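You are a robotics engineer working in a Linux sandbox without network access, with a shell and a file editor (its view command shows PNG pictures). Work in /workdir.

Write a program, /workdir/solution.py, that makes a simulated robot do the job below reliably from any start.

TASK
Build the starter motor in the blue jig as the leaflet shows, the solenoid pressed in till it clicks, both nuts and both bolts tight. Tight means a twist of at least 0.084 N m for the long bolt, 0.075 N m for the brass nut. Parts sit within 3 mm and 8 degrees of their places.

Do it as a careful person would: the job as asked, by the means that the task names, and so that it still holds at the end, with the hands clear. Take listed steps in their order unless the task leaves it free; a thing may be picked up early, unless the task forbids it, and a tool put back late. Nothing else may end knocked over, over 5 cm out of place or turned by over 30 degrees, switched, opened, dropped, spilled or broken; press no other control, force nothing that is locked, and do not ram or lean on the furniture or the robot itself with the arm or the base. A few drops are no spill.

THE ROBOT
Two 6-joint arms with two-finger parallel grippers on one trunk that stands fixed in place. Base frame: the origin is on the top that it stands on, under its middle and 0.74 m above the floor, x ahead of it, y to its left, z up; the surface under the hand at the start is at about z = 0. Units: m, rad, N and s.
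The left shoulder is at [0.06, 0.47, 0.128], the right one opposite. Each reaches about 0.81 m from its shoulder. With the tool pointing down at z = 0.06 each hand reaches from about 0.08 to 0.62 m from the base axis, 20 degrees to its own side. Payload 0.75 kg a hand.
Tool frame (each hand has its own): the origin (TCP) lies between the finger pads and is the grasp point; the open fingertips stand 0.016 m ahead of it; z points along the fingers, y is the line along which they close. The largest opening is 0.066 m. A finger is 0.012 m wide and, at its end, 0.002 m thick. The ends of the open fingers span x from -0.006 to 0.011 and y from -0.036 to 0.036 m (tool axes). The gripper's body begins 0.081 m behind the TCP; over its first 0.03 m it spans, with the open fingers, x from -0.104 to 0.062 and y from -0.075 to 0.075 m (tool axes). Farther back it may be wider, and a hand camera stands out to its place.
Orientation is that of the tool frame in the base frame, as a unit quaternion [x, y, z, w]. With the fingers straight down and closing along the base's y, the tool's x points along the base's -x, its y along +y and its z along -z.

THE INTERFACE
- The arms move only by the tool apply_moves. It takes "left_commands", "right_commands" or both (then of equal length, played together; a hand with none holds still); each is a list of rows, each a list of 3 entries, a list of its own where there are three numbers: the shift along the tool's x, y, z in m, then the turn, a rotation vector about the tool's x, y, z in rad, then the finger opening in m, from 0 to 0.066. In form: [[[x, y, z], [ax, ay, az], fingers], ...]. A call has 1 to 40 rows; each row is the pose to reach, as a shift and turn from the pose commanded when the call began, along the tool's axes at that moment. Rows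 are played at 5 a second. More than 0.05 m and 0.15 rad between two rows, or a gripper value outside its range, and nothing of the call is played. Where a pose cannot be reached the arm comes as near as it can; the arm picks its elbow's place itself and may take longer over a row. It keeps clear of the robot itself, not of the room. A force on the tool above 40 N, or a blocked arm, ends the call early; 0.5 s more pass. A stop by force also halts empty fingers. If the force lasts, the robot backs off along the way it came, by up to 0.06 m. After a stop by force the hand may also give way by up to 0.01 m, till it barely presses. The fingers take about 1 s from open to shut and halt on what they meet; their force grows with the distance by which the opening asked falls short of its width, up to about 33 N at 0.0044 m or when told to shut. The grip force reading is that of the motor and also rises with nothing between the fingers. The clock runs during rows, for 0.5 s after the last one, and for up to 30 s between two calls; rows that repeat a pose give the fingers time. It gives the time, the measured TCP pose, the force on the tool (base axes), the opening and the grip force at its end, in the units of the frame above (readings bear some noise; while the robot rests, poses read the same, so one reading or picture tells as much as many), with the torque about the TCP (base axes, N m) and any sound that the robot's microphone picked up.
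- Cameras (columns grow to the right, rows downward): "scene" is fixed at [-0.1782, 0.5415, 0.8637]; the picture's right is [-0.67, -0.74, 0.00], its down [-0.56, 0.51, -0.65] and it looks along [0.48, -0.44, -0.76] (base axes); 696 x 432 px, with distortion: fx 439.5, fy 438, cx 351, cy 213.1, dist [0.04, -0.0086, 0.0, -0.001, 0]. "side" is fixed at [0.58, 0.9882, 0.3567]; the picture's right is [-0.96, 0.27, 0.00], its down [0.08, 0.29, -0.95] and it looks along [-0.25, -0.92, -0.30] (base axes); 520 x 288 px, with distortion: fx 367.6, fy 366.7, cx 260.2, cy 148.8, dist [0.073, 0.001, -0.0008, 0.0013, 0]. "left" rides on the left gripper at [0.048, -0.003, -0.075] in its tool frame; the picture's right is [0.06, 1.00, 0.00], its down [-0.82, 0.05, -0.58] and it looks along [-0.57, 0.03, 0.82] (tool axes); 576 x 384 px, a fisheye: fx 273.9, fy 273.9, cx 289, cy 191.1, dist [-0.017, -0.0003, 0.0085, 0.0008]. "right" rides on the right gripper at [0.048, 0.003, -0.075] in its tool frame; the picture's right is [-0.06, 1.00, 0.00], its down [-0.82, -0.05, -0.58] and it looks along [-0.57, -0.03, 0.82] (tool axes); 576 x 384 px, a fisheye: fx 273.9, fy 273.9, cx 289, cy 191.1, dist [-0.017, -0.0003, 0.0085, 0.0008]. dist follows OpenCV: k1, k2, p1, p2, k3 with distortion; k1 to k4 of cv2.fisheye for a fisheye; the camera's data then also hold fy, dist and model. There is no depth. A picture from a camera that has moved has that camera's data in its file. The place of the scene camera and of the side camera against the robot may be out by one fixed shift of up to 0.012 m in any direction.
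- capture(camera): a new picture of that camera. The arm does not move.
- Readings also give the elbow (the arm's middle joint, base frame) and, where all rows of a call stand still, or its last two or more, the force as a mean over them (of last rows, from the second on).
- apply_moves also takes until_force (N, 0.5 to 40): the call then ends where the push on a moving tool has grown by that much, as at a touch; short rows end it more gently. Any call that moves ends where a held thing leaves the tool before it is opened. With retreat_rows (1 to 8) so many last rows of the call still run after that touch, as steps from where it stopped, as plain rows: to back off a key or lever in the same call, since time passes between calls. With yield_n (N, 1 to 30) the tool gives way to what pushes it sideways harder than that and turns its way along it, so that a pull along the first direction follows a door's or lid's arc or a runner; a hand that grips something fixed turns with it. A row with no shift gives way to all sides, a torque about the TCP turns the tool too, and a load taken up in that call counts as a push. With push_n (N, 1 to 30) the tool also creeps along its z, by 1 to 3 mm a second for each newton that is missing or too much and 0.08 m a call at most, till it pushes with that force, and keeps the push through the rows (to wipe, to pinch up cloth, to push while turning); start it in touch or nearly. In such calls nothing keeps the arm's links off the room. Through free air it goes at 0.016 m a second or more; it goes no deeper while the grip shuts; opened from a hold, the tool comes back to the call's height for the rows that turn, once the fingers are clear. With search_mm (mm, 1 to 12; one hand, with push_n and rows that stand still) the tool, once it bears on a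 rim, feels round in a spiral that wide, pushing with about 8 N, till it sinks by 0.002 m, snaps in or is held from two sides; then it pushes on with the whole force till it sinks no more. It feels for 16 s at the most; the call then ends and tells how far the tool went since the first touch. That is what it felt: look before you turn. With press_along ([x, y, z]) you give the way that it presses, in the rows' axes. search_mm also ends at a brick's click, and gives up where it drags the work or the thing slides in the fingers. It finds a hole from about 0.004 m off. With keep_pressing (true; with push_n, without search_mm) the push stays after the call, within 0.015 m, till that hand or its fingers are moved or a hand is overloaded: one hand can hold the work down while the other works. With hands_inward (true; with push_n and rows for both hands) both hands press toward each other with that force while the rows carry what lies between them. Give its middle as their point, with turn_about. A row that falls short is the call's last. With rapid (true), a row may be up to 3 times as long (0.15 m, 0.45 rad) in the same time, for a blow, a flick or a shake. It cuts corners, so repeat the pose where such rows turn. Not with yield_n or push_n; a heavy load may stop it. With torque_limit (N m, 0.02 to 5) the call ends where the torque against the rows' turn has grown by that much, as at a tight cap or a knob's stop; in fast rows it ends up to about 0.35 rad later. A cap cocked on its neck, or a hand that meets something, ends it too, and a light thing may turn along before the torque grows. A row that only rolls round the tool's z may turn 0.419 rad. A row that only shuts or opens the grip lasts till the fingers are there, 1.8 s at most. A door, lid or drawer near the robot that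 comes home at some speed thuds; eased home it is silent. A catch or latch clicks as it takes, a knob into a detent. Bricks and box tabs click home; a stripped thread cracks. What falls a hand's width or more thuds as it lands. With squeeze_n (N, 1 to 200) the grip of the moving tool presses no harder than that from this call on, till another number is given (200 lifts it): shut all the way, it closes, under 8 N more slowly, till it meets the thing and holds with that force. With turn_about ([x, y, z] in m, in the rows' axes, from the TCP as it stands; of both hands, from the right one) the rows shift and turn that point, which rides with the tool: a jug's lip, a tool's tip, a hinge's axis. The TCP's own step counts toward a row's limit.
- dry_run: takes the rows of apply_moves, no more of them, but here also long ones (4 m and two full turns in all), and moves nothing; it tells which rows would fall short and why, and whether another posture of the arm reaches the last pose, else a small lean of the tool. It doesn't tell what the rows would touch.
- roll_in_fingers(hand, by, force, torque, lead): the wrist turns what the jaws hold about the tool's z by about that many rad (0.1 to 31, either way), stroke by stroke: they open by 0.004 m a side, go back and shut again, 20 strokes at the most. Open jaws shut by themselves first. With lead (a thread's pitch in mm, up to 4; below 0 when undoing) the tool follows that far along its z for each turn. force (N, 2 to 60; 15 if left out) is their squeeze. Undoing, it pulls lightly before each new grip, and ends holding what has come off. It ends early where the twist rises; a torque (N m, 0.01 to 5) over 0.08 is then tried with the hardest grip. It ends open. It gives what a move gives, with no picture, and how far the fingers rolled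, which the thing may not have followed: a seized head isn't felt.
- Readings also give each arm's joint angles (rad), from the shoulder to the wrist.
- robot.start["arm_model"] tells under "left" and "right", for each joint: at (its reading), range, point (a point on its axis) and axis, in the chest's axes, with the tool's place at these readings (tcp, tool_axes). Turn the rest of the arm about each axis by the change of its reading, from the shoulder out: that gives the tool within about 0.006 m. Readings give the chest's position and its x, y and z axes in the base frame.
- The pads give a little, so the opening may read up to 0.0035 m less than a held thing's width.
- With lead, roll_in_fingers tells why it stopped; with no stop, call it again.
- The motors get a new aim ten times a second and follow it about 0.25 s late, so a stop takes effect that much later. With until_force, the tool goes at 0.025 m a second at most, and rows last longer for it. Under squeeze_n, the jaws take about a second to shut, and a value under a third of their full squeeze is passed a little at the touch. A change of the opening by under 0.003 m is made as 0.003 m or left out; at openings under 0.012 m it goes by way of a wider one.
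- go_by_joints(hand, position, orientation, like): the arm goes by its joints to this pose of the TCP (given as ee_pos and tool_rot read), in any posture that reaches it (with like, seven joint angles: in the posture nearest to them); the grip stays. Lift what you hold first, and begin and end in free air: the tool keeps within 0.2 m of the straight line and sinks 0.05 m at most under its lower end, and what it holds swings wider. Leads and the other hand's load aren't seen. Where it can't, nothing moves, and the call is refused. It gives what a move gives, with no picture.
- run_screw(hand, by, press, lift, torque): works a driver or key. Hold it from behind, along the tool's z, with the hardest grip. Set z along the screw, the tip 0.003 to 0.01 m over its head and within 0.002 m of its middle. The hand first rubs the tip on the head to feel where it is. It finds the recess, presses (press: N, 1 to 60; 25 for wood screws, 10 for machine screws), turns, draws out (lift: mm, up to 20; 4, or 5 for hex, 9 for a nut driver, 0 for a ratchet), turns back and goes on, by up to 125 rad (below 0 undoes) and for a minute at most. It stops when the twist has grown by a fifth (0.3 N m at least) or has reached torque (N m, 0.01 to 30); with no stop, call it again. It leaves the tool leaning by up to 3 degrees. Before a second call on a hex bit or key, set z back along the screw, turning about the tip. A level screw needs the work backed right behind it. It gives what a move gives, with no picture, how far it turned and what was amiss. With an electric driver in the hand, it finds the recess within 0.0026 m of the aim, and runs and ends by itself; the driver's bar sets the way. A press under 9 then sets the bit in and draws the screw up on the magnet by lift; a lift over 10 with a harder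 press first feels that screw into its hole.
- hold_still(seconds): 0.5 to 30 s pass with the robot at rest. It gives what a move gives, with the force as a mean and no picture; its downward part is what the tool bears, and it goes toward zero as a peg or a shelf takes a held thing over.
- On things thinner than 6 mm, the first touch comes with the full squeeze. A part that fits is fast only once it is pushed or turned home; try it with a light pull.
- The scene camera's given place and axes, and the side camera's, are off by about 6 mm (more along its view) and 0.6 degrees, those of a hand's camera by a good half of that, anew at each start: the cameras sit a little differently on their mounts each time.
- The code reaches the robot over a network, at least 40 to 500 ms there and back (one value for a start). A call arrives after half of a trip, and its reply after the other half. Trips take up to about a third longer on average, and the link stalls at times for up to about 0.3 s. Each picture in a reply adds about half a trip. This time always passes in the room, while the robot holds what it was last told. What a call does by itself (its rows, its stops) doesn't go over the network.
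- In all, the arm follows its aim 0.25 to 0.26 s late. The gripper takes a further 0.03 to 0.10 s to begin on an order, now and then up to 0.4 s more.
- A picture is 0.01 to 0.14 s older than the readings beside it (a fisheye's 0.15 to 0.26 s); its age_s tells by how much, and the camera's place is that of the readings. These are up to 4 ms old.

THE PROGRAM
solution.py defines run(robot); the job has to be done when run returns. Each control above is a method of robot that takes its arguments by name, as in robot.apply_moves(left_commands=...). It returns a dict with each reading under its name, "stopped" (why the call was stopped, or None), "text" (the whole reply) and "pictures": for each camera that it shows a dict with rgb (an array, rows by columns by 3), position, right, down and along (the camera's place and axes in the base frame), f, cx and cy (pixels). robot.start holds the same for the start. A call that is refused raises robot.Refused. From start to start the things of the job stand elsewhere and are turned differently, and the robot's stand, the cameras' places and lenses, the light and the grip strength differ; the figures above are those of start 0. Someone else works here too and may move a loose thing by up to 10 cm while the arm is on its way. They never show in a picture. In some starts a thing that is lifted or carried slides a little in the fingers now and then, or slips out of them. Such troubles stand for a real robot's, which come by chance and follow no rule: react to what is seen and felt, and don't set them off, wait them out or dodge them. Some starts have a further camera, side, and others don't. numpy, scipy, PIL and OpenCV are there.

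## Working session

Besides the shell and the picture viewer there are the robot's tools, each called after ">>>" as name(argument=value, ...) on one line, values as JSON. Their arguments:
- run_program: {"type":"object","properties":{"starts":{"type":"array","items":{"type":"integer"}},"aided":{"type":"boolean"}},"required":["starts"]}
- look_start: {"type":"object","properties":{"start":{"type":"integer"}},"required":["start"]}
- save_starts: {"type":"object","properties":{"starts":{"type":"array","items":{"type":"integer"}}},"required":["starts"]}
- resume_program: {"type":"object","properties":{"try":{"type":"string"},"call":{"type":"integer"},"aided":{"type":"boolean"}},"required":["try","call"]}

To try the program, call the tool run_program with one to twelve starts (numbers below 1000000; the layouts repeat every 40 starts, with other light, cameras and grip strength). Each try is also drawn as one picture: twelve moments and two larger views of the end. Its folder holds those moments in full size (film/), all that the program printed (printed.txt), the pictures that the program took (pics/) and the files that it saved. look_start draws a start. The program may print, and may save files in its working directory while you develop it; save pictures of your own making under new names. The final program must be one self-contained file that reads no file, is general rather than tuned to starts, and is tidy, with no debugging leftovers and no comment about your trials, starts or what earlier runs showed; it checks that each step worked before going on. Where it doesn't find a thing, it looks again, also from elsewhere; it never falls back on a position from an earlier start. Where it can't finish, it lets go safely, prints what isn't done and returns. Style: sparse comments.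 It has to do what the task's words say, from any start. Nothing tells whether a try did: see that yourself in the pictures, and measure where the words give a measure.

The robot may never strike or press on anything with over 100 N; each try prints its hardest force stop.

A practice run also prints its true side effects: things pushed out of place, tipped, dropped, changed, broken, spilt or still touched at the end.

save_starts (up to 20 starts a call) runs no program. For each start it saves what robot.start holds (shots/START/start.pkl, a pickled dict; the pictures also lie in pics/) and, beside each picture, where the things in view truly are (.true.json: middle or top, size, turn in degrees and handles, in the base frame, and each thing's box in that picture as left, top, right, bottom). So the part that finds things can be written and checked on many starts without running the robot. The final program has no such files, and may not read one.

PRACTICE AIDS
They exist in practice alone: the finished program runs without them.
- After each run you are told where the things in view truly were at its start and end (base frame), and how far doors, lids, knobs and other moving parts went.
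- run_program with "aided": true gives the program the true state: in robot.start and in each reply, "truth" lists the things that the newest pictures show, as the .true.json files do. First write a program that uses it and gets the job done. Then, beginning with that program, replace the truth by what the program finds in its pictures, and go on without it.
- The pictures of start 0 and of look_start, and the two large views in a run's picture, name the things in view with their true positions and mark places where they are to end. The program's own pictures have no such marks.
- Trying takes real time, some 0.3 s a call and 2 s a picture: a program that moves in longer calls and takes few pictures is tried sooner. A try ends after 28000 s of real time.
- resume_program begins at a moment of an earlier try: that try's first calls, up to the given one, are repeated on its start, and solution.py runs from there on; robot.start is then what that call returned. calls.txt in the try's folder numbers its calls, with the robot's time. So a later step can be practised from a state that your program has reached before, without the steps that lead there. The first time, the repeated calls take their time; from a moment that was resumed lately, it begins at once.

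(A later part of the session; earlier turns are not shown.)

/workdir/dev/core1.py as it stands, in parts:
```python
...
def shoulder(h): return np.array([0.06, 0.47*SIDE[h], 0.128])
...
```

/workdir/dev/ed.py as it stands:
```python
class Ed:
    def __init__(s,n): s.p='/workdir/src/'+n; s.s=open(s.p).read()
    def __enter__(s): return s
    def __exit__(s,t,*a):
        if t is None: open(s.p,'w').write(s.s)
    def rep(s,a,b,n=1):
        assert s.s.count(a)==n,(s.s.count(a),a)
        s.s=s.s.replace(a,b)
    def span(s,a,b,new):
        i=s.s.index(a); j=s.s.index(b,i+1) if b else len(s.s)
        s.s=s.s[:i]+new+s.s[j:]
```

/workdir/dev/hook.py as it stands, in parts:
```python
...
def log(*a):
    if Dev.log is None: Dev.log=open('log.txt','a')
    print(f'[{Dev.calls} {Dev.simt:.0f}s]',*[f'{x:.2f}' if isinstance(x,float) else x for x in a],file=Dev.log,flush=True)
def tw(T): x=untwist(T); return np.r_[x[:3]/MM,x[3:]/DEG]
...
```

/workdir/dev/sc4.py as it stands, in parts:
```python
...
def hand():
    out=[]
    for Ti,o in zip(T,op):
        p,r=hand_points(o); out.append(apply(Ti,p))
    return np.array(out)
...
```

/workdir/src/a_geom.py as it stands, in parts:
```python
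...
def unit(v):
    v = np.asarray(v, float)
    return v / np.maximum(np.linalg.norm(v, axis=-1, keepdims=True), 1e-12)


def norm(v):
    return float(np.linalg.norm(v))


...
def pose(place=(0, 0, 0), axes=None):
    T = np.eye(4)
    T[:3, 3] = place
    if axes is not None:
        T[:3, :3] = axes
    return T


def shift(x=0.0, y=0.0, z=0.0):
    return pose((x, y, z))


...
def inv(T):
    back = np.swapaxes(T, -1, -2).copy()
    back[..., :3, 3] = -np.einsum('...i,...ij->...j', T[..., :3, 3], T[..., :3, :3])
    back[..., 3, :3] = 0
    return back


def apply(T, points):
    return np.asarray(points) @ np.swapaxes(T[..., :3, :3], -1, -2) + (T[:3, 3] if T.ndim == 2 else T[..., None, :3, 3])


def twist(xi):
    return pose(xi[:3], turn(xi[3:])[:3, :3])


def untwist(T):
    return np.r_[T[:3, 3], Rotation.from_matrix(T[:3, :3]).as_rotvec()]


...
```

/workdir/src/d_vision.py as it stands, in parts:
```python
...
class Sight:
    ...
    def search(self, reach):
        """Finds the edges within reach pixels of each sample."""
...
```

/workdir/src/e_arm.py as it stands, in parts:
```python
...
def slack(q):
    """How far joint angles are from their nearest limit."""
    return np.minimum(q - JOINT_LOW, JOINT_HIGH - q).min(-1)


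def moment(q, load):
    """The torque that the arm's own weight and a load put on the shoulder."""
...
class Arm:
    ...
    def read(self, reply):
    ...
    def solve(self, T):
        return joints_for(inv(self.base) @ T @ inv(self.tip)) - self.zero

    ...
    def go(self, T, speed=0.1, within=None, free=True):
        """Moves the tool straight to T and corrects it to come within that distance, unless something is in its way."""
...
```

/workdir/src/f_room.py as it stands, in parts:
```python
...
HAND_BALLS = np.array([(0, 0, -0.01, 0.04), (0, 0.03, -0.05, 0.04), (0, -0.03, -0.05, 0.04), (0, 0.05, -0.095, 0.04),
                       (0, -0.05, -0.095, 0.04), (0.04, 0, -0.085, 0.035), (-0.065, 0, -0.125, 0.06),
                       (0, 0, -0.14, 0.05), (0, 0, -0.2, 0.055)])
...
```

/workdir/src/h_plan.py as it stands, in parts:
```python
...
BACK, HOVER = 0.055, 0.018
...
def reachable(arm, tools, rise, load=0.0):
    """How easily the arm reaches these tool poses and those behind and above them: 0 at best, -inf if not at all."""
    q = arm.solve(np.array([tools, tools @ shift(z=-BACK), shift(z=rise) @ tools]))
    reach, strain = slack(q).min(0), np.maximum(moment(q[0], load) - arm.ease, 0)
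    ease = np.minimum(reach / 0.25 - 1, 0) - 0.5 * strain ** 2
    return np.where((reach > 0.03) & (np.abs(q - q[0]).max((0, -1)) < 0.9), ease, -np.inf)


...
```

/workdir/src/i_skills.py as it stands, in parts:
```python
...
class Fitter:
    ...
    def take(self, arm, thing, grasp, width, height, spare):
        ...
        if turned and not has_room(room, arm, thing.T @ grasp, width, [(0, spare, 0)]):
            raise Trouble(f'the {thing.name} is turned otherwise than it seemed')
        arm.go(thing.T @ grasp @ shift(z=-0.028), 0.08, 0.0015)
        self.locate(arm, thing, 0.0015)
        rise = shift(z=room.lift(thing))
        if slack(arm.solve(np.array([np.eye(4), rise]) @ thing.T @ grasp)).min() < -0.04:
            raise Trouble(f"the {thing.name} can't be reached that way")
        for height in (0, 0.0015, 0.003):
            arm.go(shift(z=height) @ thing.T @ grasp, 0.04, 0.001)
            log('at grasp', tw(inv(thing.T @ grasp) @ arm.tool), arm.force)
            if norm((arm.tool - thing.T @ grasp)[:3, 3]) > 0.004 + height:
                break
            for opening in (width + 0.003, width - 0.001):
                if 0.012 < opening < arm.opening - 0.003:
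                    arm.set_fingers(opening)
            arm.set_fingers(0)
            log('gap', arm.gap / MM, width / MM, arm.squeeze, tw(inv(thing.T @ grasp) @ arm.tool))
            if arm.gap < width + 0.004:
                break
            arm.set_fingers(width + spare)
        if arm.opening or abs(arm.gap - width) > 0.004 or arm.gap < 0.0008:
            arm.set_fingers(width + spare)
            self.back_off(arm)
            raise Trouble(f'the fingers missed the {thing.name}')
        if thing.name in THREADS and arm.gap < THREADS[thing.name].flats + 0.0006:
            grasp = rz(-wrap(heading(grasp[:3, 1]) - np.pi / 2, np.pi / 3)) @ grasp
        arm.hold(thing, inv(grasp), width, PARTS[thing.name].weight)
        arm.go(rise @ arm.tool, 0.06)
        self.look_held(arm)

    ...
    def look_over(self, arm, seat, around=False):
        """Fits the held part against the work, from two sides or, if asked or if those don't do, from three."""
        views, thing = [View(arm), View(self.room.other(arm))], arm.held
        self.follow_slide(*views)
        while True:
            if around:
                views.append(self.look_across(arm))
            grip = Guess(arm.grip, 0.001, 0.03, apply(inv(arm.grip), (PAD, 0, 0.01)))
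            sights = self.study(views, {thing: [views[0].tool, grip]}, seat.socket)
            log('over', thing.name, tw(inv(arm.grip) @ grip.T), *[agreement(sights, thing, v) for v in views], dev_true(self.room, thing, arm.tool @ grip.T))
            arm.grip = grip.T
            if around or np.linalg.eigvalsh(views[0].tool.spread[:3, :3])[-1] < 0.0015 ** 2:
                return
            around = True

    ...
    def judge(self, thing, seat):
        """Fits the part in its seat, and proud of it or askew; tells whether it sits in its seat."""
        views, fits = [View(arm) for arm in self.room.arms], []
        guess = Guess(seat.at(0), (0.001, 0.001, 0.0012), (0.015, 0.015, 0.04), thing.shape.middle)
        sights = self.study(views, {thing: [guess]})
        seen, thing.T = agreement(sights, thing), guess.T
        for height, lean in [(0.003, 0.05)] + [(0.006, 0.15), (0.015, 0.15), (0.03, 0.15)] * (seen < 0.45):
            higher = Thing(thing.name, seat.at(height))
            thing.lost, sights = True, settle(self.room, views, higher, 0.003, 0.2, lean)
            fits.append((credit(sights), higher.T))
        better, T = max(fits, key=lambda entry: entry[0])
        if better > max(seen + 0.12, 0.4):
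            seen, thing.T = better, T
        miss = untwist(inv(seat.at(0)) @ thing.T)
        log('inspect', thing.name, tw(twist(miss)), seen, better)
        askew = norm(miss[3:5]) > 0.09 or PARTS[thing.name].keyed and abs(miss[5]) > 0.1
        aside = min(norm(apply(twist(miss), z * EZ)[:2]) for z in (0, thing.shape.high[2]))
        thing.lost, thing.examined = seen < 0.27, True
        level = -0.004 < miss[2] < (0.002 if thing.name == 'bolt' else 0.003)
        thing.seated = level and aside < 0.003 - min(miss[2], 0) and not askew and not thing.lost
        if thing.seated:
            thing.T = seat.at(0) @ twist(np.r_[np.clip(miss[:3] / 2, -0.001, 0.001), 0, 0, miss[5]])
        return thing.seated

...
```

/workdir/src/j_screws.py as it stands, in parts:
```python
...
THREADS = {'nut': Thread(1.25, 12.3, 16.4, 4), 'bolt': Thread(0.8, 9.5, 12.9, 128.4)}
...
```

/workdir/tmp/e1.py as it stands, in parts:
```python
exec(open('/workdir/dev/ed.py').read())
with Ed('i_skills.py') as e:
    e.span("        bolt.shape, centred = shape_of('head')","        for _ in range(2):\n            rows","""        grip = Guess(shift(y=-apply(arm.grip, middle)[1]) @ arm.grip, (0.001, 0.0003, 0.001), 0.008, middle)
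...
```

```bash
cd /workdir; cat src/k_find.py; cat dev/hook.py dev/x8.py dev/go.sh
```

```text
# ---------------------------------------------------------------- telling parts from the bench

TONES = np.array([[0.3, 0.5, 0.2], [1, 0, -1], [-0.5, 1, -0.5]], 'f4')
# Swatches of each stuff: log brightness, red over blue and greenness, all against the bench's.
SWATCHES = {
    DARK: [(-0.5, -0.29, 0), (-0.9, -0.3, 0), (-1.6, -0.25, 0), (-0.65, 0.01, 0), (-1.3, 0.03, 0.01)],
    STEEL: [(0.5, -0.35, 0.01), (0.1, -0.35, 0.01), (-0.5, -0.3, 0.02), (-0.4, 0, -0.01)],
    BRASS: [(0.2, 0.2, 0.14), (0, 0.45, 0.24), (-0.3, 0.73, 0.32)],
    COPPER: [(0.1, 0.35, -0.01), (-0.3, 0.4, -0.02), (-0.7, 0.6, -0.03)],
    CREAM: [(0.35, -0.21, 0.06), (0.05, -0.15, 0.07)],
    BLUE: [(-0.1, -0.7, -0.04), (-0.3, -1.1, -0.03), (-0.8, -1, 0)],
    WOOD: [(0.3, 0.16, 0.06), (0.2, 0.1, 0.08), (-0.45, 0.36, 0.07)],
    GOLD: [(0.6, -0.21, 0.05), (0.3, -0.08, 0.11), (-0.1, -0.04, 0.11), (-0.5, 0.22, 0.1)],
    OLIVE: [(-0.1, 0.35, 0.16), (-0.5, 0.35, 0.15), (-0.8, 0.46, 0.17)],
    WHITE: [(0.5, -0.38, 0), (0.25, -0.42, -0.01)]}
SHADES = np.array([0.08, 0.04, 0.0125], 'f4')
CELL = 0.005


def bell(x, spread):
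    return np.exp(-0.5 * ((x / np.float32(spread)) ** 2).sum(-1)) / np.float32(np.prod(spread))


@functools.cache
def likelihoods():
    """For every step of colour, its log likelihood on the bare bench and on each stuff."""
    tones = ((np.indices((64, 64, 64)).reshape(3, -1).T - 40) * SHADES + (0, 0.32, 0.1)).astype('f4')
    bench = sum(bell(tones - (-0.15 * n, 0.02 * n, 0), np.multiply((0.07, 0.03, 0.01), 1 + 0.2 * n)) * 0.2 ** n for n in range(5))
    stuffs = [np.mean([bell(tones - swatch, (0.24, 0.07, 0.02) + np.abs(swatch) * (0.05, 0.2, 0.2)) for swatch in swatches], 0)
              for swatches in SWATCHES.values()]
    return np.log(np.array([bench, *stuffs], 'f4').T + 12)


class Patchwork:
    """A view at half size: its colours, where its rays meet the bench, and the bench's own colour there."""

    def __init__(self, room, view):
        picture, self.view = view.picture, view
        self.tones = cv2.transform(np.log(cv2.resize(picture.rgb, None, fx=0.5, fy=0.5, interpolation=cv2.INTER_AREA) + np.float32(6)), TONES)
        pixels = np.moveaxis(np.mgrid[0.5:picture.size[1]:2, 0.5:picture.size[0]:2][::-1], 0, -1)
        camera, other = Sight.product(view.camera), room.other(view.arm)
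        self.eye, self.rays = camera[:3, 3], (picture.rays(pixels) @ camera[:3, :3].T).astype('f4')
        reach = self.eye[2] / np.maximum(-self.rays[..., 2], 0.2)
        self.ground = self.eye + reach[..., None] * self.rays
        self.open = picture.shows(pixels) & (self.rays[..., 2] < -0.2)
        for *centre, radius in np.r_[room.posts * (1, 1, 1, 1.09), room.balls(other, other.q), room.balls(view.arm, view.q)[:len(UPPER_ARM) + 3]]:
            along = self.rays @ (centre - self.eye)
            depth = np.sqrt(np.maximum(along ** 2 - norm(centre - self.eye) ** 2 + radius ** 2, 0))
            self.open &= (depth == 0) | (along < 0) | (along - depth > reach)
        self.open &= ~self.under(room.named('leaflet')[0])
        inner = self.open & (np.abs(self.ground - room.named('jig')[0].middle) < (0.35, 0.55, 1)).all(-1)
        self.usual = np.median(self.tones[inner if inner.any() else self.open], 0)
        self.bench = np.broadcast_to(self.usual, self.tones.shape)
        for spread in ((0.5, 0.12, 0.04), (0.25, 0.08, 0.03), (0.15, 0.06, 0.02), (0.12, 0.05, 0.02)):
            weight = (self.open * bell(self.tones - self.bench, spread) * np.prod(spread))[..., None]
            sums = np.concatenate([weight * (self.tones - self.usual), weight], -1).astype('f4')
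            sums = cv2.resize(cv2.GaussianBlur(cv2.resize(sums, None, fx=0.25, fy=0.25, interpolation=cv2.INTER_AREA), (0, 0), 3.5), None, fx=4, fy=4)
            self.bench = self.usual + sums[..., :3] / (sums[..., 3:] + 0.003)

    def under(self, thing):
        """The pixels that a known thing covers, with a rim."""
        ray, covered = thing.middle - self.eye, np.zeros(self.open.shape, np.uint8)
        k = self.open & (self.rays @ unit(ray) > np.sqrt(max(0, 1 - (thing.shape.radius / norm(ray)) ** 2)))
        back = inv(thing.T)
        covered[k] = thing.shape.hides(apply(back, self.ground[k]), apply(back, self.eye))
        return cv2.dilate(covered, np.ones((5, 5))) > 0

    def evidence(self, things):
        """For each pixel, its weight and the weighted evidence for each stuff, beyond what the known things explain."""
        steps = np.clip((self.tones - self.bench - (0, 0.32, 0.1)) / SHADES + 40.5, 0, 63).astype(int)
        odds = likelihoods()[steps @ (4096, 64, 1)]
        known, covered = odds[..., 0].copy(), np.zeros(self.open.shape, bool)
        for thing in things:
            k = self.under(thing)
            known[k], covered[k] = np.maximum(known[k], odds[k][:, np.unique(thing.shape.skin_stuff)].max(1)), True
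        odds = np.clip(odds - known[..., None], np.where(covered, 0, -3)[..., None].astype('f4'), 3)
        odds[..., 0] = 1
        return odds * (self.open * np.where(covered, 0.4, 1).astype('f4'))[..., None]


class Template:
    """A shape at rest, as points that show from above, each with its stuff."""

    def __init__(self, name, rest, yaws, doubt):
        self.name, self.rest, self.doubt = name, rest, doubt
        self.turns = spin(2, np.arange(yaws) * 2 * np.pi / yaws)
        shape, weights = shape_of(name), 0
        for way in unit([EZ, *(np.r_[polar(0.6, a), 1] for a in range(0, 360, 60))]) @ rest[:3, :3]:
            seen = ~shape.hides(shape.skin + 1.5 * shape.cell * shape.skin_normals, shape.centre + 0.3 * way)
            weights = weights + seen * np.maximum(shape.skin_normals @ way, 0)
        k = np.searchsorted(np.cumsum(weights), (np.arange(100) + 0.5) / 100 * weights.sum())
        self.points, self.stuffs = apply(rest, shape.skin[k] - 0.001 * shape.skin_normals[k]), shape.skin_stuff[k]
        self.size = len(thinned(apply(rest, shape.skin) * (1, 1, 0), 0.004)) ** 0.5


@functools.cache
def templates(name):
    """The ways in which a thing may lie."""
    shape = shape_of(name)
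    turns = {'nose': 36, 'brushes': 16, 'cover': 16, 'rack': 48, 'pad': 24, 'stand': 24}.get(name, 1)
    found = [Template(name, shape.resting(EZ), turns, 0)] * (name != 'bolt')
    if name in PARTS:
        for up in (EX, -EZ, -EX, EY, -EY)[:1 if name == 'bolt' else 5 if PARTS[name].keyed else 2]:
            rest = shape.resting(up)
            if all(rest[2, :3] @ other.rest[2, :3] < 0.9 for other in found):
                found.append(Template(name, rest, *((turns, 0.5) if lean_of(rest) > 2.9 else (24, 0.3 if shape.rough else 0.15))))
    return found


class Volume:
    """The evidence for each stuff in every cell of the space over the bench."""

    def __init__(self, room, views):
        self.origin, size = np.array([-0.08, -0.75, 0]), (170, 300)
        self.things = [t for t in room.things if not (t.lost or t.covered or t.name == 'leaflet')]
        self.cells = np.zeros((*size, 28, 11), 'f4')
        for view in views:
            patchwork = Patchwork(room, view)
            evidence, back = patchwork.evidence(self.things), inv(Sight.product(view.camera))
            middle = np.clip((np.median(patchwork.ground[patchwork.open], 0) - self.origin)[:2] // CELL, 0, size).astype(int)
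            part = tuple(slice(max(m - 65, 0), min(m + 65, n)) for m, n in zip(middle, size))
            ground = apply(back, np.moveaxis(np.mgrid[(*part, slice(1))], 0, -1)[:, :, 0] * CELL + self.origin)
            for level in range(self.cells.shape[2]):
                points = (ground + level * CELL * back[:3, 2]).astype('f4')
                pixels = (view.picture.pixels(points) / 2 - 0.25).astype('f4')
                weight = np.minimum(0.09 / (points * points).sum(-1, keepdims=True), 1) ** 1.5
                self.cells[(*part, level)] += weight * cv2.remap(evidence, pixels, None, cv2.INTER_LINEAR)
        for row in self.cells:
            row /= row[..., :1] + 0.3
        best = self.cells[..., 1:].max(-1)
        patches, _ = ndimage.label(ndimage.binary_opening(best[..., 0] < -1.5, iterations=2))
        bare = np.isin(patches, np.flatnonzero(np.bincount(patches.ravel()) > 400)[1:])
        if not bare.any():
            raise Trouble("the bench isn't in view")
        bench = cv2.fillConvexPoly(np.zeros(size, np.uint8), cv2.convexHull(np.argwhere(bare)[:, ::-1]), 1)
        sites = np.argwhere(ndimage.binary_erosion(bench, iterations=2) & ndimage.binary_dilation(best.max(-1) > 0.3))
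        self.sites = np.c_[sites * CELL + self.origin[:2], np.zeros(len(sites))]
        self.sites = self.sites[(np.linalg.norm(self.sites[:, None] - room.posts[:, :3], axis=-1) > room.posts[:, 3]).all(1)]
        for thing in self.things:
            for _ in range(15 * (thing.name in ('jig', 'rack', 'pad'))):
                solid = thing.shape.distance(apply(inv(thing.T), self.sites + 0.002 * EZ), 0.001) < 0
                self.sites[solid, 2] += 0.004

    def mean(self, template, T):
        """The mean evidence for the template's thing at this pose."""
        cells = (apply(T @ inv(template.rest), template.points) - self.origin) / CELL
        return ndimage.map_coordinates(self.cells, [*cells.T, template.stuffs], order=1, mode='nearest').mean()

    def search(self, template):
        """The mean evidence for the template at each site, and the best turn there."""
        strides, flat = np.array(self.cells.strides[:3]) // self.cells.itemsize, self.cells.ravel()
        starts = np.round((self.sites - self.origin) / CELL).astype(int) @ strides
        offsets = np.round(apply(template.turns, template.points) / CELL).astype(int) @ strides + template.stuffs
        scores = np.array([sum(flat.take(starts + offset, mode='clip') for offset in row) / len(row) for row in offsets])
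        return scores.max(0), scores.argmax(0)


def best_views(views, thing, count):
    """The views that show most of a thing."""
    def worth(view):
        points = apply(inv(Sight.product(view.camera)) @ thing.T, thing.shape.skin[:60])
        return view.picture.shows(view.picture.pixels(points)).mean() ** 2 / norm(points.mean(0)) ** 2

    return [view for view in sorted(views, key=worth, reverse=True)[:count] if worth(view) > 0.5]


def settle(room, views, thing, place=0.004, twirl=0.15, lean=0.03):
    """Fits a thing that is roughly placed to the edges in the views; gives its sights."""
    guess = Guess(thing.T, (place, place, 0.0015 + 0.02 * lean), (lean, lean, twirl), thing.shape.middle)
    sights = sights_of(room, best_views(views, thing, 4), [thing], {thing: [guess]})
    nudges = [Guess(s.view.tool.T, 0.001, 0.002) for s in sights]
    for s, nudge in zip(sights, nudges):
        s.camera, s.rough = [nudge, s.view.arm.mount], 0.0
    for _ in range(1 if lean < 0.1 else 3):
        hunt(sights, guess, 1600)
    fit(sights, [guess, *nudges], (2, 1.5, 1, 0.7))
    thing.T = guess.T
    return sights


def credit(sights):
    """The agreement, less where other things hide most of what should be seen."""
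    whole = sum(len(outline(s.picture, s.shape, s.relative())) for s in sights)
    return agreement(sights) * min(1, 2.5 * sum(len(s.k) for s in sights) / (whole + 1))


def touches(room, thing, gap):
    skin = apply(thing.T, thing.shape.skin[:300])
    return any(t.shape.distance(apply(inv(t.T), skin), gap).min() < gap for t in room.things
               if t is not thing and not t.lost and norm(t.middle - thing.middle) < t.shape.radius + thing.shape.radius + gap)


def stand_up(room, thing):
    """Puts a thing that stands free and nearly upright on the bench exactly so."""
    if lean_of(thing.T) < 0.2 and thing.T[2, 3] < 0.0025 and not touches(room, thing, 0.002):
        level = pose(axes=upright(thing.T)[:3, :3])
        thing.T = shift(*(thing.middle - apply(level, thing.shape.middle))[:2]) @ level


def clashes(thing, other):
    """Whether two things would have to reach into each other."""
    if norm(thing.middle - other.middle) > thing.shape.radius + other.shape.radius:
        return False
    small, large = sorted((thing, other), key=lambda t: t.shape.radius)
    points = apply(small.T, small.shape.skin[:300])
    away = large.shape.distance(apply(inv(large.T), points), 0.02)
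    if large.name not in PARTS:
        return (away < (0.015 if large.name == 'leaflet' else -0.003)).mean() > 0.25
    rim = ConvexHull(apply(large.T, large.shape.skin)[:, :2]).equations
    return (away < 0.002).mean() > 0.2 or ((points[:, :2] @ rim[:, :2].T + rim[:, 2]).max(1) < 0).mean() > 0.5


def identify(room, views, missing, shunned):
    """Finds as many of the missing things as the views show, the surest first; gives those found."""
    volume, found = Volume(room, views), []
    kinds = [template for name in sorted({t.name for t in missing}) for template in templates(name)]
    means, turns = (np.array(table) for table in zip(*map(volume.search, kinds)))
    worth = np.array([kind.size * (1 - kind.doubt) for kind in kinds])
    hopes, checked = (means + 0.3) * (means > 0) * worth[:, None], []
    for spot in shunned:
        hopes[:, np.linalg.norm((volume.sites - spot)[:, :2], axis=1) < 0.02] = 0
    for _ in range(400):
        wanted = {t.name: t for t in missing if t not in found}
        hopes[[kind.name not in wanted for kind in kinds]] = 0
        checked = [c for c in checked if c[1].name in wanted and not any(clashes(c[1], t) for t in found[-1:])]
        score, best = max(checked, key=lambda c: c[0], default=(0, None))
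        if score > hopes.max(initial=0):
            thing = wanted[best.name]
            thing.T, thing.lost, thing.examined = best.T, False, False
            found.append(thing)
            log('found', thing.name, score, best.note, thing.middle / MM, lean_of(thing.T) / DEG)
            checked = [c for c in checked if c[1] is not best]
            hopes[:, cKDTree(apply(thing.T, thing.shape.skin)[:, :2]).query(volume.sites[:, :2])[0] < 0.004 * (thing.name in PARTS)] = 0
            continue
        if not hopes.any():
            break
        k, site = np.unravel_index(hopes.argmax(), hopes.shape)
        kind, place = kinds[k], volume.sites[site]
        thing = Thing(kind.name, pose(place) @ kind.turns[turns[k, site]] @ kind.rest)
        hopes[k, np.linalg.norm(volume.sites - place, axis=1) < 0.5 * thing.shape.radius + 0.008] = 0
        if not any(clashes(thing, t) for t in room.things if not t.lost):
            edges, mean = credit(settle(room, views, thing)), volume.mean(kind, thing.T)
            if kind.name in PARTS and edges < 0.5 < mean and touches(room, thing, 0.006):
                leaning = Thing(kind.name, thing.T)
                if (better := credit(settle(room, views, leaning, 0.005, 0.2, 0.2))) > edges + 0.08:
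                    thing, edges, mean = leaning, better, volume.mean(kind, leaning.T)
            thing.note = np.array([edges * 10, mean])
            Dev.tried.append((thing.name, thing.T, edges, mean, kind.size))
            if edges > 0.36 and mean > 0.1:
                checked.append((mean * worth[k] * min(1, (edges - 0.25) / 0.45), thing))
    return found


def adjust(room, views):
    """Fits the loose things and the views' hands together."""
    things = [t for t in room.things if not (t.lost or t.seated) and t.name not in ('jig', 'leaflet')]
    guesses = {t: [Guess(t.T, (0.004, 0.004, 0.0005), (0.02, 0.02, 0.05), t.shape.middle)] for t in things}
    built = [t for t in room.things if t.name == 'jig' or t.seated and not t.covered]
    sights = sights_of(room, views, [*built, *things], guesses)
    fit(sights, [*(chain[0] for chain in guesses.values()), *(view.tool for view in views)], (2.5, 2, 1.5, 1, 0.7))
    for thing in things:
        thing.T = guesses[thing][0].T
        stand_up(room, thing)


def find_bolts(room, views, missing):
    """Looks for the missing bolts in the holes of their stand."""
    for stand, x in itertools.product(room.named('stand'), (-0.022, 0.022)):
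        bolt, lost = Thing('bolt', stand.T @ shift(x, 0, 0.004)), [t for t in missing if t.name == 'bolt' and t.lost]
        taken = any(norm(t.middle - bolt.middle) < 0.02 for t in room.named('bolt') if not t.lost)
        if lost and not stand.lost and not taken and (edges := agreement(settle(room, views, bolt, 0.002, 0.4))) > 0.36:
            lost[0].T, lost[0].lost = bolt.T, False
            log('bolt', edges, tw(inv(stand.T) @ bolt.T))


TURNED, NOTCH = ('carrier', 'solenoid', 'cover'), 13
TIERS = (['rack', 'pad', 'stand', 'nose'],
         ['barrel', 'solenoid', 'cover', 'brushes', 'ring', 'bearing', 'armature', 'pinion', 'carrier'],
         ['plunger', 'planet', 'nut', 'bolt'])


def recognise(room, views, shunned=()):
    """Looks for all that is lost in these views, the large things first."""
    for tier in TIERS:
        find_bolts(room, views, [t for t in room.things if t.name in tier])
        missing = [t for t in room.things if t.lost and t.name in tier]
        if missing and identify(room, views, missing, shunned):
            adjust(room, views)


def openness(views, T):
    """By how much the views show the notch of a cover at T brighter, against the bench, than a wall would be."""
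    out, total = np.array([(*polar(1, NOTCH + a), 0) for a in range(-30, 31, 5)]), 0
    points = MM * np.array([out * r + z * EZ for r, z in ((35.4, 4), (35.4, 8), (42, 0), (46, 0))])
    for view in views:
        M = inv(Sight.product(view.camera)) @ T
        pixels = view.picture.pixels(apply(M, points))
        tone = np.log(cv2.remap(view.picture.rgb, pixels.astype('f4'), None, cv2.INTER_LINEAR).mean(-1) + 6)
        facing = np.maximum((unit(inv(M)[:3, 3] - points[0]) * out).sum(-1) - 0.12, 0) * view.picture.shows(pixels).all(0)
        total += facing @ np.tanh(2 * (tone[:2].mean(0) - tone[2:].mean(0) + 0.72))
    return total


def find_turn(room, views, thing):
    """Tries a thing that looks much the same all round at every turn about its own axis."""
    start, trials = thing.T, []
    for angle in np.arange(8 if thing.name == 'carrier' else 24) * 15 * DEG:
        thing.T = start @ rz(angle)
        trials.append((support(settle(room, views, thing, 0.001, 0.12, 0.02 if lean_of(start) < 0.5 else 0.09)), thing.T))
    thing.T = max(trials, key=lambda trial: trial[0])[1]
    log('turn', thing.name, (np.array([t[0] for t in trials]) * 1000).astype(int))


# ---- dev hooks
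import pickle, time, os, sys, io, traceback
np.set_printoptions(precision=1, suppress=True, linewidth=170)
import collections
NAMES=collections.defaultdict(str,{'nose casting':'nose','pinion clutch':'pinion','ring gear':'ring','planet carrier':'carrier','planet gear':'planet','bearing plate':'bearing','armature':'armature','magnet barrel':'barrel','solenoid plunger':'plunger','brush plate':'brushes','brush cover':'cover','new solenoid':'solenoid','long bolt':'bolt','brass nut':'nut','square block':'pad','bolt block':'stand'})
class Dev: calls=0; t0=time.time(); simt=0; truth=[]; n=0; wait=0; log=None; pics=True; met=set(); all={}
def log(*a):
    if Dev.log is None: Dev.log=open('log.txt','a')
    print(f'[{Dev.calls} {Dev.simt:.0f}s]',*[f'{x:.2f}' if isinstance(x,float) else x for x in a],file=Dev.log,flush=True)
def tw(T): x=untwist(T); return np.r_[x[:3]/MM,x[3:]/DEG]
class Proxy:
    def __init__(s,r): s._r=r; s.start=r.start; s.Refused=r.Refused; Dev.truth=r.start.get('truth',[])
    def __getattr__(s,n):
        f=getattr(s._r,n)
        def g(**k):
            if Dev.simt>globals().get('MAXTIME',1e9)+150 and not getattr(Dev,'halted',0): Dev.halted=1; raise Halt()
            t=time.time(); r=f(**k); Dev.wait+=time.time()-t; Dev.calls+=1; Dev.simt=r.get('time',Dev.simt)
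            if r.get('truth'):
                Dev.truth=r['truth']
                for t in Dev.truth:
                    Dev.all[t['name'],tuple(t['centre'])]=t
                    if t['name'] not in Dev.met: Dev.met.add(t['name']); open('met.txt','a').write(str(t)+'\n')
            odd=[l for l in r['text'].split('\n') if ('short' in l or not l.startswith(('left_','right_','time','chest','left ','right '))) and l.strip() and 'stops so far' not in l and not l.startswith('stopped')]
            if r['stopped'] or (odd and n!='capture'): log('  reply',n,r['stopped'],' | '.join(odd)[:400])
            return r
        return g
class Pk(pickle.Pickler):
    def persistent_id(s,o):
        if isinstance(o,Proxy): return 'robot'
        if isinstance(o,Shape): return next(n[5:] for n in list(globals()) if n.startswith('make_') and n[5:] in Dev.shapes and shape_of(n[5:]) is o)
        if isinstance(o,type) and o.__name__ in globals() and globals()[o.__name__] is o and o.__module__==Arm.__module__: return 'class:'+o.__name__
Dev.shapes={n[5:] for n in list(globals()) if n.startswith('make_') and n!='make_way'}
def checkpoint(obj,tag):
    with open(f'state_{Dev.calls}.pkl','wb') as f: Pk(f).dump((obj,Dev.calls))
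    log('CHECKPOINT',tag,Dev.calls,f'real {time.time()-Dev.t0:.0f} wait {Dev.wait:.0f} cpu {time.process_time():.0f}')
def restore(path,robot):
    u=pickle.Unpickler(open(path,'rb')); 
    class U(pickle.Unpickler):
        def persistent_load(s,k): return robot if k=='robot' else globals()[k[6:]] if k.startswith('class:') else shape_of(k)
    obj,Dev.calls=U(open(path,'rb')).load()
    if isinstance(obj,tuple): return obj
    for a in obj.room.arms: a.__dict__.setdefault('pressing',False); a.__dict__.setdefault('ease',9.2)
    obj.__dict__.setdefault('clicked',None); obj.room.posts[obj.room.posts[:,3]==0.19,3]=0.175
    if not hasattr(obj.room,'sounds'):
        obj.room.sounds=[] if any(a=='click' for a,_ in obj.todo) else ['snap']
        for a in obj.room.arms: a.sounds=obj.room.sounds
        obj.catch=next((x for a,x in obj.todo if a=='click'),obj.clicked)
    for t in obj.room.things: t.__dict__.setdefault('tries',0)
    for _,x in obj.todo: x.__dict__.setdefault('screwing',None); x.__dict__.setdefault('catches',0); y=next(y for y in seats() if y.name==x.name); x.gates,x.slop,x.ways=y.gates,y.slop,y.ways
    return obj
def overlay(sights,tag):
    pics={}
    for s in sights: pics.setdefault(id(s.picture),[]).append(s)
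    Dev.n+=1; out=[]
    for ss in pics.values():
        pic=ss[0].picture; im=cv2.resize((255*(pic.rgb/255.)**0.75).astype(np.uint8),None,fx=2,fy=2,interpolation=cv2.INTER_CUBIC)
        for s in ss:
            if len(s.k)<1: continue
            uv=((pic.pixels(apply(s.relative(),s.shape.points[s.k]))+0.25)*2).round().astype(int); uv=uv[((uv>=0)&(uv<pic.size*2-1)).all(1)]
            c=(255,0,0) if any(isinstance(l,Guess) for l in s.place) else (0,255,0)
            im[uv[:,1],uv[:,0]]=c; im[uv[:,1],uv[:,0]+1]=c; im[uv[:,1]+1,uv[:,0]]=c
        out.append(im[:768,:1152])
    if out: os.makedirs('ov',exist_ok=True); cv2.imwrite(f'ov/{Dev.calls:04d}_{Dev.n}{tag}.jpg',np.hstack(out)[:,:,::-1],[1,88])
_fit=fit
def fit(sights,guesses,*a,**k):
    _fit(sights,guesses,*a,**k)
    if Dev.pics: overlay(sights,'')
_learn=Room.learn
def learn(self,views):
    _learn(self,views); r=np.array([tw(inv(v.arm.frames(v.q)[-1])@v.tool.T) for v in views]); log('learn',len(views),np.sqrt((r**2).mean(0)),'trunk',tw(twist(self.errors[36:]))[[0,1,5]])
Room.learn=learn
def truepose(t):
    sh=shape_of(NAMES[t['name']]); R=rz(t['yaw']*DEG)
    if t['name']=='brush plate': R=R@turn(-t['tilt']*DEG*np.cross(EZ,unit((*EYE,0))))
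    return pose(t['centre'])@R@pose(-sh.middle)

_route=Room.route
def route(self,arm,goal,level,*a):
    t=time.process_time(); p=_route(self,arm,goal,level,*a)
    if arm.held: T=arm.frames(p)[-1]@arm.grip; log('route',level,len(p),'tilt',float(np.arccos(np.clip(T[:,2,2],-1,1)).max()/DEG),arm.q,goal,time.process_time()-t)
    return p
Room.route=route

WEIGH=True
def weigh(arm,T):
    if not WEIGH or PARTS[arm.held.name].weight<1: return
    fs=[]
    for z in (0.03,0.0,0.03,0.0): arm.go(shift(z=z)@T,0.06); fs.append(arm.force[2])
    log('weigh',arm.held.name,np.array(fs),np.mean(fs))

def dev_screw(s): return [(t['centre'][2],t['yaw']) for t in Dev.truth if NAMES[t['name']]==s.name and norm(t['centre']-s.middle)<0.016]

def dev_true(room,thing,T):
    n=[t for t in Dev.truth if t['name']=='nose casting']; mine=room.named('nose')
    if n and mine and mine[0].seated: Dev.off=mine[0].middle-n[0]['centre']
    m=apply(T,thing.shape.middle)-getattr(Dev,'off',0)
    return [('est-true',(m-t['centre'])/MM,t['tilt'],round(lean_of(T)/DEG,1)) for t in Dev.truth if NAMES[t['name']]==thing.name and norm(t['centre']-m)<0.02]
Dev.tried=[]

_follow=Arm.follow
def follow(self,path,speed=0.2,free=True):
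    r=dict(call=Dev.calls,name=self.name,q0=self.q,a0=self.aimed,sag=self.sag,play=self.play,doubt=self.doubt,load=self.load,free=free,speed=speed,adrift=self.adrift,tail=self._paced(np.array(path),speed)[-8:],held=self.held and self.held.name)
    whole=_follow(self,path,speed,free)
    r.update(whole=whole,q1=self.q,a1=self.aimed,force=self.force)
    with open('follow.pkl','ab') as f: pickle.dump(r,f)
    return whole
Arm.follow=follow

RESUME=None; PRE=''; STOP=0; MAXTROUBLE=99; MAXTIME=3600; SKIP=True
import resource
class Halt(Exception): pass
def dev_trouble(job):
    Dev.troubles=getattr(Dev,'troubles',0)+1
    if Dev.troubles>MAXTROUBLE or Dev.simt>MAXTIME: raise Halt()
def quiet(f):
    def g(*a,**k):
        was,Dev.pics=Dev.pics,False
        try: return f(*a,**k)
        finally: Dev.pics=was
    return g
survey,recognise,find_turn=quiet(survey),quiet(recognise),quiet(find_turn)
def work(job):
    if not job.room.things: survey(job.room,['rack','pad','stand',*(seat.name for seat in seats())])
    skipped=[]
    while len(job.todo)>STOP:
        action,seat=job.todo[0]; checkpoint(job,f'{action} {seat.name} rss {resource.getrusage(0).ru_maxrss//1000}')
        try: getattr(job,action)(seat)
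        except Halt: raise
        except Exception as t:
            print('FAILED',action,seat.name,'at',Dev.calls,t); log('FAILED',action,seat.name,t)
            if not isinstance(t,Trouble): traceback.print_exc(file=sys.stdout)
            if not SKIP or seat.name in ('nose','carrier','solenoid','cover') and action=='place' or Dev.simt>MAXTIME: raise Trouble('dev')
            arm=job.room.holder
            if arm: job.fitter.withdraw(arm); job.fitter.set_down(arm,Plan(job.room,arm.held,seat))
            job.todo=[job.todo[0]]+[x for x in job.todo[1:] if x[1] is not seat or action!='place']
        job.todo.pop(0); job.mend()
        log('TRUTH',[(t['name'],t['centre'],t['yaw'],t['tilt']) for t in Dev.truth if NAMES[t['name']] in (seat.name,seat.socket.name)])
    checkpoint(job,'end')
def run(robot):
    robot=Proxy(robot)
    try:
        job=restore(RESUME,robot) if RESUME else Job(robot)
        room=job.room; exec(PRE)
        try: work(job); print('built',round(Dev.simt))
        except (Trouble,Halt) as t: print('stopped',t,round(Dev.simt),len(job.todo))
        if not STOP: job.clear_away()
    except Exception: traceback.print_exc(file=sys.stdout)
#!/bin/bash
# go.sh RUN CALL extra-python files...
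echo -e "\nRESUME=$( [ "$1" = - ] && echo None || echo "'$(ls -d /workdir/runs/$1* | head -1)/state_$2.pkl'")\n$3" > /workdir/dev/opt.py
shift 3; python3 /workdir/dev/build.py hook.py "$@" opt.py; python3 -c "import ast;ast.parse(open('/workdir/solution.py').read())"
```

```bash
cd /workdir; cp -r src tmp/src_bak11; cat dev/fj2.py | head -40; sed -n 1,254p src/d_vision.py | grep -n "def \|class "; cat > /tmp/e.py <<'EOF'
exec(open('/workdir/dev/ed.py').read())
with Ed('h_plan.py') as e:
    e.rep("""    q = arm.solve(np.array([tools, tools @ shift(z=-BACK), shift(z=rise) @ tools]))
    reach, strain = slack(q).min(0), np.maximum(moment(q[0], load) - arm.ease, 0)
    ease = np.minimum(reach / 0.25 - 1, 0) - 0.5 * strain ** 2
""","""    poses = np.array([tools, tools @ shift(z=-BACK), shift(z=rise) @ tools])
    q, plinth = arm.solve(poses), (*arm.shoulder[:2, 3], 0.045)
    reach, strain = slack(q).min(0), np.maximum(moment(q[0], load) - arm.ease, 0)
    away = (np.linalg.norm(apply(poses, HAND_BALLS[:, :3]) - plinth, axis=-1) - HAND_BALLS[:, 3]).min((0, -1))
    ease = np.minimum(reach / 0.25 - 1, 0) - 0.5 * strain ** 2 - np.maximum(0.13 - away, 0) / 0.008
""")
with Ed('i_skills.py') as e:
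    e.rep("""            arm.go(shift(z=height) @ thing.T @ grasp, 0.04, 0.001)
            log('at grasp', tw(inv(thing.T @ grasp) @ arm.tool), arm.force)
            if norm((arm.tool - thing.T @ grasp)[:3, 3]) > 0.004 + height:
                break
""","""            goal = shift(z=height) @ thing.T @ grasp
            arm.go(goal, 0.04, 0.001)
            miss = (inv(goal) @ arm.tool)[:3, 3]
            log('at grasp', tw(inv(thing.T @ grasp) @ arm.tool), arm.force)
            if norm(miss) > 0.004 or miss[2] < -0.003:
                break
""")
    e.rep("""        if thing.name in THREADS and arm.gap < THREADS""","""        grasp = grasp @ twist(untwist(inv(thing.T @ grasp) @ arm.tool) * [1, 0, 1, 0, 1, 0])
        if thing.name in THREADS and arm.gap < THREADS""")
    e.rep("""            arm.grip = grip.T
            if around or""","""            if thing.shape.rough:
                # The depth of a small part is poorly seen from its own hand.
                was, now = (apply(T, thing.shape.middle) for T in (arm.grip, grip.T))
                ray = unit(now - arm.mount[:3, 3])
                step = (now - was) @ ray
                grip.T = pose(ray * (np.clip(step / 2, -0.0008, 0.0008) - step)) @ grip.T
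            arm.grip = grip.T
            if around or""")
    e.rep("""aside < 0.003 - min(miss[2], 0) and""","""aside < (0.003 if seen > 0.45 else 0.0015) - min(miss[2], 0) and""")
EOF
python3 /tmp/e.py; grep -n "rough" src/*.py
```

```text
exec(open('/workdir/dev/off.py').read())
Dev.pics=False
def scene(d,k):
    f=sorted(glob.glob(d+'/pics/*_scene.json'))[k]; j=json.load(open(f)); j['rgb']=cv2.imread(f.replace('.json','.png'))[:,:,::-1].copy(); return Picture(j)
seen=set()
for d in sorted(glob.glob('/workdir/runs/0[56]*')):
    if not os.path.exists(d+'/log.txt') or len(glob.glob(d+'/pics/*_scene.json'))<3: continue
    m=re.search(r"TRUTH \[\('nose casting', \[([^\]]*)\]",open(d+'/log.txt').read())
    if not m or d.split('start')[1] in seen: continue
    seen.add(d.split('start')[1]); true=np.array(eval(m.group(1)))[:2]; out=[]
    for k in (0,1):
      picture=scene(d,k); place,area=blue_spot(picture,picture.given)
      if place is None: out.append('none'); continue
      for s_,n in ((0.015,3000),(0.025,12000)):
        jig = Guess(shift(*place[:2]) @ rz(-np.pi / 2), (s_, s_, 0.005), (0.005, 0.005, 0.08))
        s=Sight(picture, [picture.given], shape_of('jig'), [jig]); hunt([s],jig,n); fit([s],[jig]); out.append(f'a{area*1e3:4.1f} m{s.match():.2f} e{norm(jig.T[:2,3]-true+(0,0.0206))*1e3:3.0f}')
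    print(d[-12:],*out,sep=' | ')
4:class Picture:
5:    def __init__(self, data):
21:    def slopes(self):
28:    def ridges(self):
41:    def strength(self, pixels, normals, sharp):
47:    def pixels(self, points):
64:    def rays(self, pixels):
73:    def shows(self, pixels):
78:    def contrast(self, pixels, normals):
87:def in_sight(picture, shape, M, points, normals, screens):
98:def outline(picture, shape, M, screens=(), most=400):
107:def across_edges(picture, shape, M, k):
117:class Guess:
120:    def __init__(self, T, place, angle, pivot=(0, 0, 0)):
126:    def moved(self):
130:class Sight:
133:    def __init__(self, picture, camera, shape, place, screens=(), trust=1.0):
139:    def product(chain):
145:    def relative(self):
148:    def leeway(self):
155:    def levers(self):
163:    def choose(self):
168:    def search(self, reach):
179:    def pull(self, moved, blur):
185:    def match(self):
193:def fit(sights, guesses, blurs=(4, 2.5, 1.5, 1, 0.7)):
234:def hunt(sights, guess, draws=3000):
src/b_solid.py:113:    The edges of a rough shape (one with teeth, say) may seem to lie that many mm off.
src/b_solid.py:116:    def __init__(self, solids, step=2.0, cell=1.0, paint=None, rough=0.0):
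src/b_solid.py:117:        self.solids, self.rough = solids, rough * MM
src/c_models.py:74:                  tube(CUT, 2.4, 0, 13)], 1, 0.5, rough=0.4)
src/c_models.py:131:    return Shape([Turned(BRASS, [(0, 0), (8.4, 0), (8.4, 0.2), (6, 2.5), (0, 2.6)]), hexagon(BRASS, 12.5, 1, 9.1), tube(CUT, 4.1, 0, 9.1)], 0.8, 0.4, rough=0.25)
src/d_vision.py:136:        self.k, self.rough, self.aside = np.zeros(0, int), shape.rough, np.zeros(6)
src/d_vision.py:149:        """The covariance of the twist by which a rough shape may seem to lie aside, most of all in depth."""
src/d_vision.py:153:        return A @ np.diag(self.rough * np.r_[1, 1, np.array([2.5 * norm(ray), 2, 2, 2]) / shape.radius]) ** 2 @ A.T
src/e_arm.py:220:        """After a stop the motors keep their lead, but their aims are known only roughly."""
src/f_room.py:3:# ---------------------------------------------------------------- the room and routes through it
src/f_room.py:134:            rough = np.maximum(shape.low.astype('f4') - local, local - shape.high.astype('f4')).max(-1) - radii
src/f_room.py:135:            i, j = np.nonzero(rough < free[k, None])
src/h_plan.py:69:    def __init__(self, name, on, place, gates, drop=0, slop=2.5, through=None, hides=()):
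src/h_plan.py:71:        self.slop, self.hides, self.names = slop * MM, hides, (on, through or on)
src/h_plan.py:261:        """Where to set the held part down, and how; if it can't be brought to rest, it is lowered as it is held."""
src/i_skills.py:126:        if gain > (0.2 if arm.held.shape.rough else 0.12):
src/i_skills.py:149:            if thing.shape.rough:
src/i_skills.py:160:    def look_through(self, arm, seat, around):
src/i_skills.py:161:        """Fits a bolt that hangs through the cover: the head by its edges, the foot by the thread's shine."""
src/i_skills.py:201:        through = seat.name == 'bolt' and height < 0.08
src/i_skills.py:203:            (self.look_through if through else self.look_over)(arm, seat, around or seat.name == 'bolt')
src/i_skills.py:207:            if max(norm(miss[:2]) / 0.0025, norm(miss[3:5]) / 0.03) < (0.6 if through and height < 0.02 else 1):
src/i_skills.py:222:                self.look_through(arm, seat, False)
src/j_screws.py:34:        """Joint angles that put the wrist's axis through the screw's flats."""
src/k_find.py:108:                found.append(Template(name, rest, *((turns, 0.5) if lean_of(rest) > 2.9 else (24, 0.3 if shape.rough else 0.15))))
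src/k_find.py:170:    """Fits a thing that is roughly placed to the edges in the views; gives its sights."""
src/k_find.py:175:        s.camera, s.rough = [nudge, s.view.arm.mount], 0.0
src/l_job.py:22:        *[Seat('bolt', 'nose', (*ear, 63.9), [123, 45, 7], slop=2.2, through='cover') for ear in EARS]]
```

```bash
cd /workdir; cat dev/ins.py; grep -h "inspect" runs/05[6-9]*/log.txt runs/06*/log.txt | awk '{print $4}' | sort | uniq -c
```

```text
import re,glob,numpy as np,sys,collections
R=collections.defaultdict(list)
for f in sorted(glob.glob('/workdir/runs/0[56]*/log.txt')):
    if f.split('/')[3]<'053': continue
    L=open(f).read().split('\n')
    for a,b in zip(L,L[1:]):
        m=re.search(r'inspect (\w+) \[(.*)\] ([\d.]+) ([\d.]+)',a)
        if m and 'TRUTH' in b: R[m.group(1)].append((float(m.group(3)),f.split('/')[3],a[:12]))
for n,v in R.items():
    v.sort(); print(n,len(v),np.percentile([x[0] for x in v],[5,25,50]),v[:6] if n=='planet' else v[:2])
     23 armature
     21 barrel
     21 bearing
     35 bolt
     21 brushes
     26 carrier
     18 cover
     28 nose
     42 nut
     25 pinion
     85 planet
     20 plunger
     27 ring
     22 solenoid
```

```bash
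cd /workdir; python3 - <<'EOF'
import re,glob
for f in sorted(glob.glob('/workdir/runs/0[56]*/log.txt')):
    if f.split('/')[3]<'053': continue
    L=open(f).read().split('\n')
    for a,b in zip(L,L[1:]):
        m=re.search(r'inspect (\w+) \[(.*)\] ([\d.]+) ([\d.]+)',a)
        if m and float(m.group(3))<=0.46: print(f.split('/')[3],a[:110],'TRUTH' in b)
EOF
sed -n 226,254p src/d_vision.py
```

```text
053_start103 [951 1348s] inspect nut [-6.6  3.9 -1.4  0.7  0.2 -1.5] 0.37 0.44 False
053_start103 [977 1393s] inspect nut [ 2.6  1.5 -2.   0.   0.  -1.3] 0.26 0.30 False
053_start103 [1031 1472s] inspect nut [-6.8 -2.   0.3 -0.  -0.4  1.4] 0.41 0.47 False
053_start103 [1045 1495s] inspect nut [ 4.1  2.2 -2.4 -0.2  0.3  1.9] 0.33 0.37 False
053_start103 [1077 1547s] inspect nut [-14.8   2.9  36.2  20.8   6.4  16. ] 0.44 0.44 False
053_start103 [1089 1566s] inspect nut [ 3.3  1.5 -2.   0.2  0.1 -0.6] 0.26 0.34 False
053_start103 [1102 1588s] inspect nut [ 2.2  1.9 -0.5  0.1  0.1 -1.1] 0.16 0.19 False
053_start103 [1120 1623s] inspect nut [ 1.   0.2 -1.   0.   0.1 -1.6] 0.23 0.35 False
053_start81 [480 806s] inspect planet [ 6.3  6.4  7.4 20.6  3.4 10.7] 0.42 0.42 False
053_start81 [492 828s] inspect planet [-2.3  3.5 -0.7  0.2  0.3 -0.4] 0.29 0.33 False
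053_start81 [605 998s] inspect planet [-3.6  0.1  0.2 -0.1 -0.4 -0.1] 0.32 0.42 False
053_start81 [618 1024s] inspect planet [-4.  -2.4  6.2  0.3 -0.3 -0.1] 0.25 0.38 False
053_start81 [817 1414s] inspect planet [-0.2 -5.  10.8  5.1 13.8 -5.9] 0.41 0.41 False
053_start81 [838 1459s] inspect planet [-0.5 -1.1  0.   0.   0.  -0.1] 0.00 0.21 False
053_start87 [869 1414s] inspect brushes [ 0.1  0.9  0.3 -0.   0.7 -0.3] 0.46 0.47 True
056_start132 [800 1321s] inspect brushes [-0.3  0.1  0.8 -0.6  0.6 -0. ] 0.46 0.47 True
056_start144 [590 855s] inspect bearing [-0.4  0.3  0.5 -1.1  0.2 -0.2] 0.45 0.53 True
056_start144 [1010 1402s] inspect brushes [-0.3  0.7  0.4 -0.5  0.5 -0.2] 0.44 0.45 True
057_start163 [354 501s] inspect planet [  2.9   7.2   6.9   3.3  23.8 -16.2] 0.43 0.43 False
057_start163 [366 523s] inspect planet [ 2.1  0.7 -1.1  0.3  0.3  0.7] 0.27 0.40 False
057_start163 [616 992s] inspect planet [ 0.   8.6 11.6 28.1 18.5  0.6] 0.45 0.45 False
057_start163 [722 1160s] inspect planet [-1.9  1.9  3.4  0.  -0.1  0. ] 0.46 0.46 False
057_start176 [268 395s] inspect ring [-1.4  2.8 -0.4  0.6  2.   0.1] 0.40 0.46 True
057_start176 [518 734s] inspect bearing [ 0.3  0.8  0.1  0.2 -1.  -0.3] 0.46 0.53 True
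057_start177 [245 411s] inspect ring [-1.7  0.1 -0.8 -1.9 -0.   0.5] 0.35 0.38 True
057_start179 [887 1360s] inspect brushes [-0.3  0.1  0.5 -1.6  0.6 -0.5] 0.45 0.46 True
057_start181 [269 420s] inspect ring [ 0.2  0.1 -0.5  0.2  0.3  0.4] 0.40 0.44 True
057_start181 [480 685s] inspect bearing [-0.7  0.4  1.3 -0.4  1.8  0.3] 0.40 0.44 True
062_start185 [527 813s] inspect bearing [ 0.6 -0.2 -0.6  0.2  0.  -0.2] 0.46 0.40 True
062_start191 [396 516s] inspect planet [ 2.7 -1.  -3.1 -0.1 -0.1 -0.1] 0.44 0.50 True
062_start193 [391 542s] inspect planet [-5.3 -1.7  7.9 11.9  9.2 10.1] 0.40 0.40 False
062_start193 [403 565s] inspect planet [ 11.1  12.7 -10.8  -6.7   7.   -2. ] 0.46 0.46 False
062_start193 [419 618s] inspect planet [-3.7 -0.8  0.4  0.1 -0.2 -0.3] 0.32 0.39 False
062_start193 [454 686s] inspect planet [-2.3  1.1 -0.9 -0.3 -0.3  0.2] 0.34 0.37 True
062_start193 [503 740s] inspect planet [-3.7 -0.4  0.4  0.1 -0.3  0.1] 0.41 0.42 False
062_start193 [511 750s] inspect planet [-1.2 -1.9 -1.1  0.3 -0.5  0.1] 0.41 0.44 True
062_start194 [118 219s] inspect nose [ 0.7  0.5 -0.3 -0.   0.5 -0.7] 0.11 0.20 False
            for (s, _, leeway, _), (pull, stiff) in zip(rows, shares):
                s.aside = leeway @ (pull - stiff @ step)
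        spread = np.linalg.inv(H)
        for g in guesses:
            g.T = g.T @ twist(x[slot[id(g)]])
            g.spread = spread[slot[id(g)], slot[id(g)]]


def hunt(sights, guess, draws=3000):
    """Moves a guess to the best of many poses drawn from its spread."""
    root, rows = np.linalg.cholesky(guess.spread), []
    for s in sights:
        levers = [lever for link, lever in s.levers() if link is guess]
        if levers:
            s.choose()
        if levers and len(s.k) >= 8:
            pixels, normals, motion = across_edges(s.picture, s.shape, s.relative(), s.k[:100])
            rows.append((s.picture, pixels.astype('f4'), normals, (motion @ sum(levers) @ root).astype('f4')))
    if not rows:
        return
    rng = np.random.default_rng(0)
    x = rng.normal(0, 1.3, (draws, 6)).astype('f4')
    x[0] = 0
    for size in (0.5, 0.3, 0.15, 0.07, 0):
        score = sum(len(pixels) * picture.strength(pixels + np.tensordot(x, motion, (1, 2)), normals, size < 0.2)
                    for picture, pixels, normals, motion in rows) / sum(len(row[1]) for row in rows)
        best = x[np.argsort(0.003 * (x * x).sum(1) - score)[:20]]
        x = np.r_[best, best.repeat(draws // 80, 0) + rng.normal(0, size, (draws // 80 * 20, 6))].astype('f4')
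    guess.T = guess.T @ twist(root @ best[0])
```

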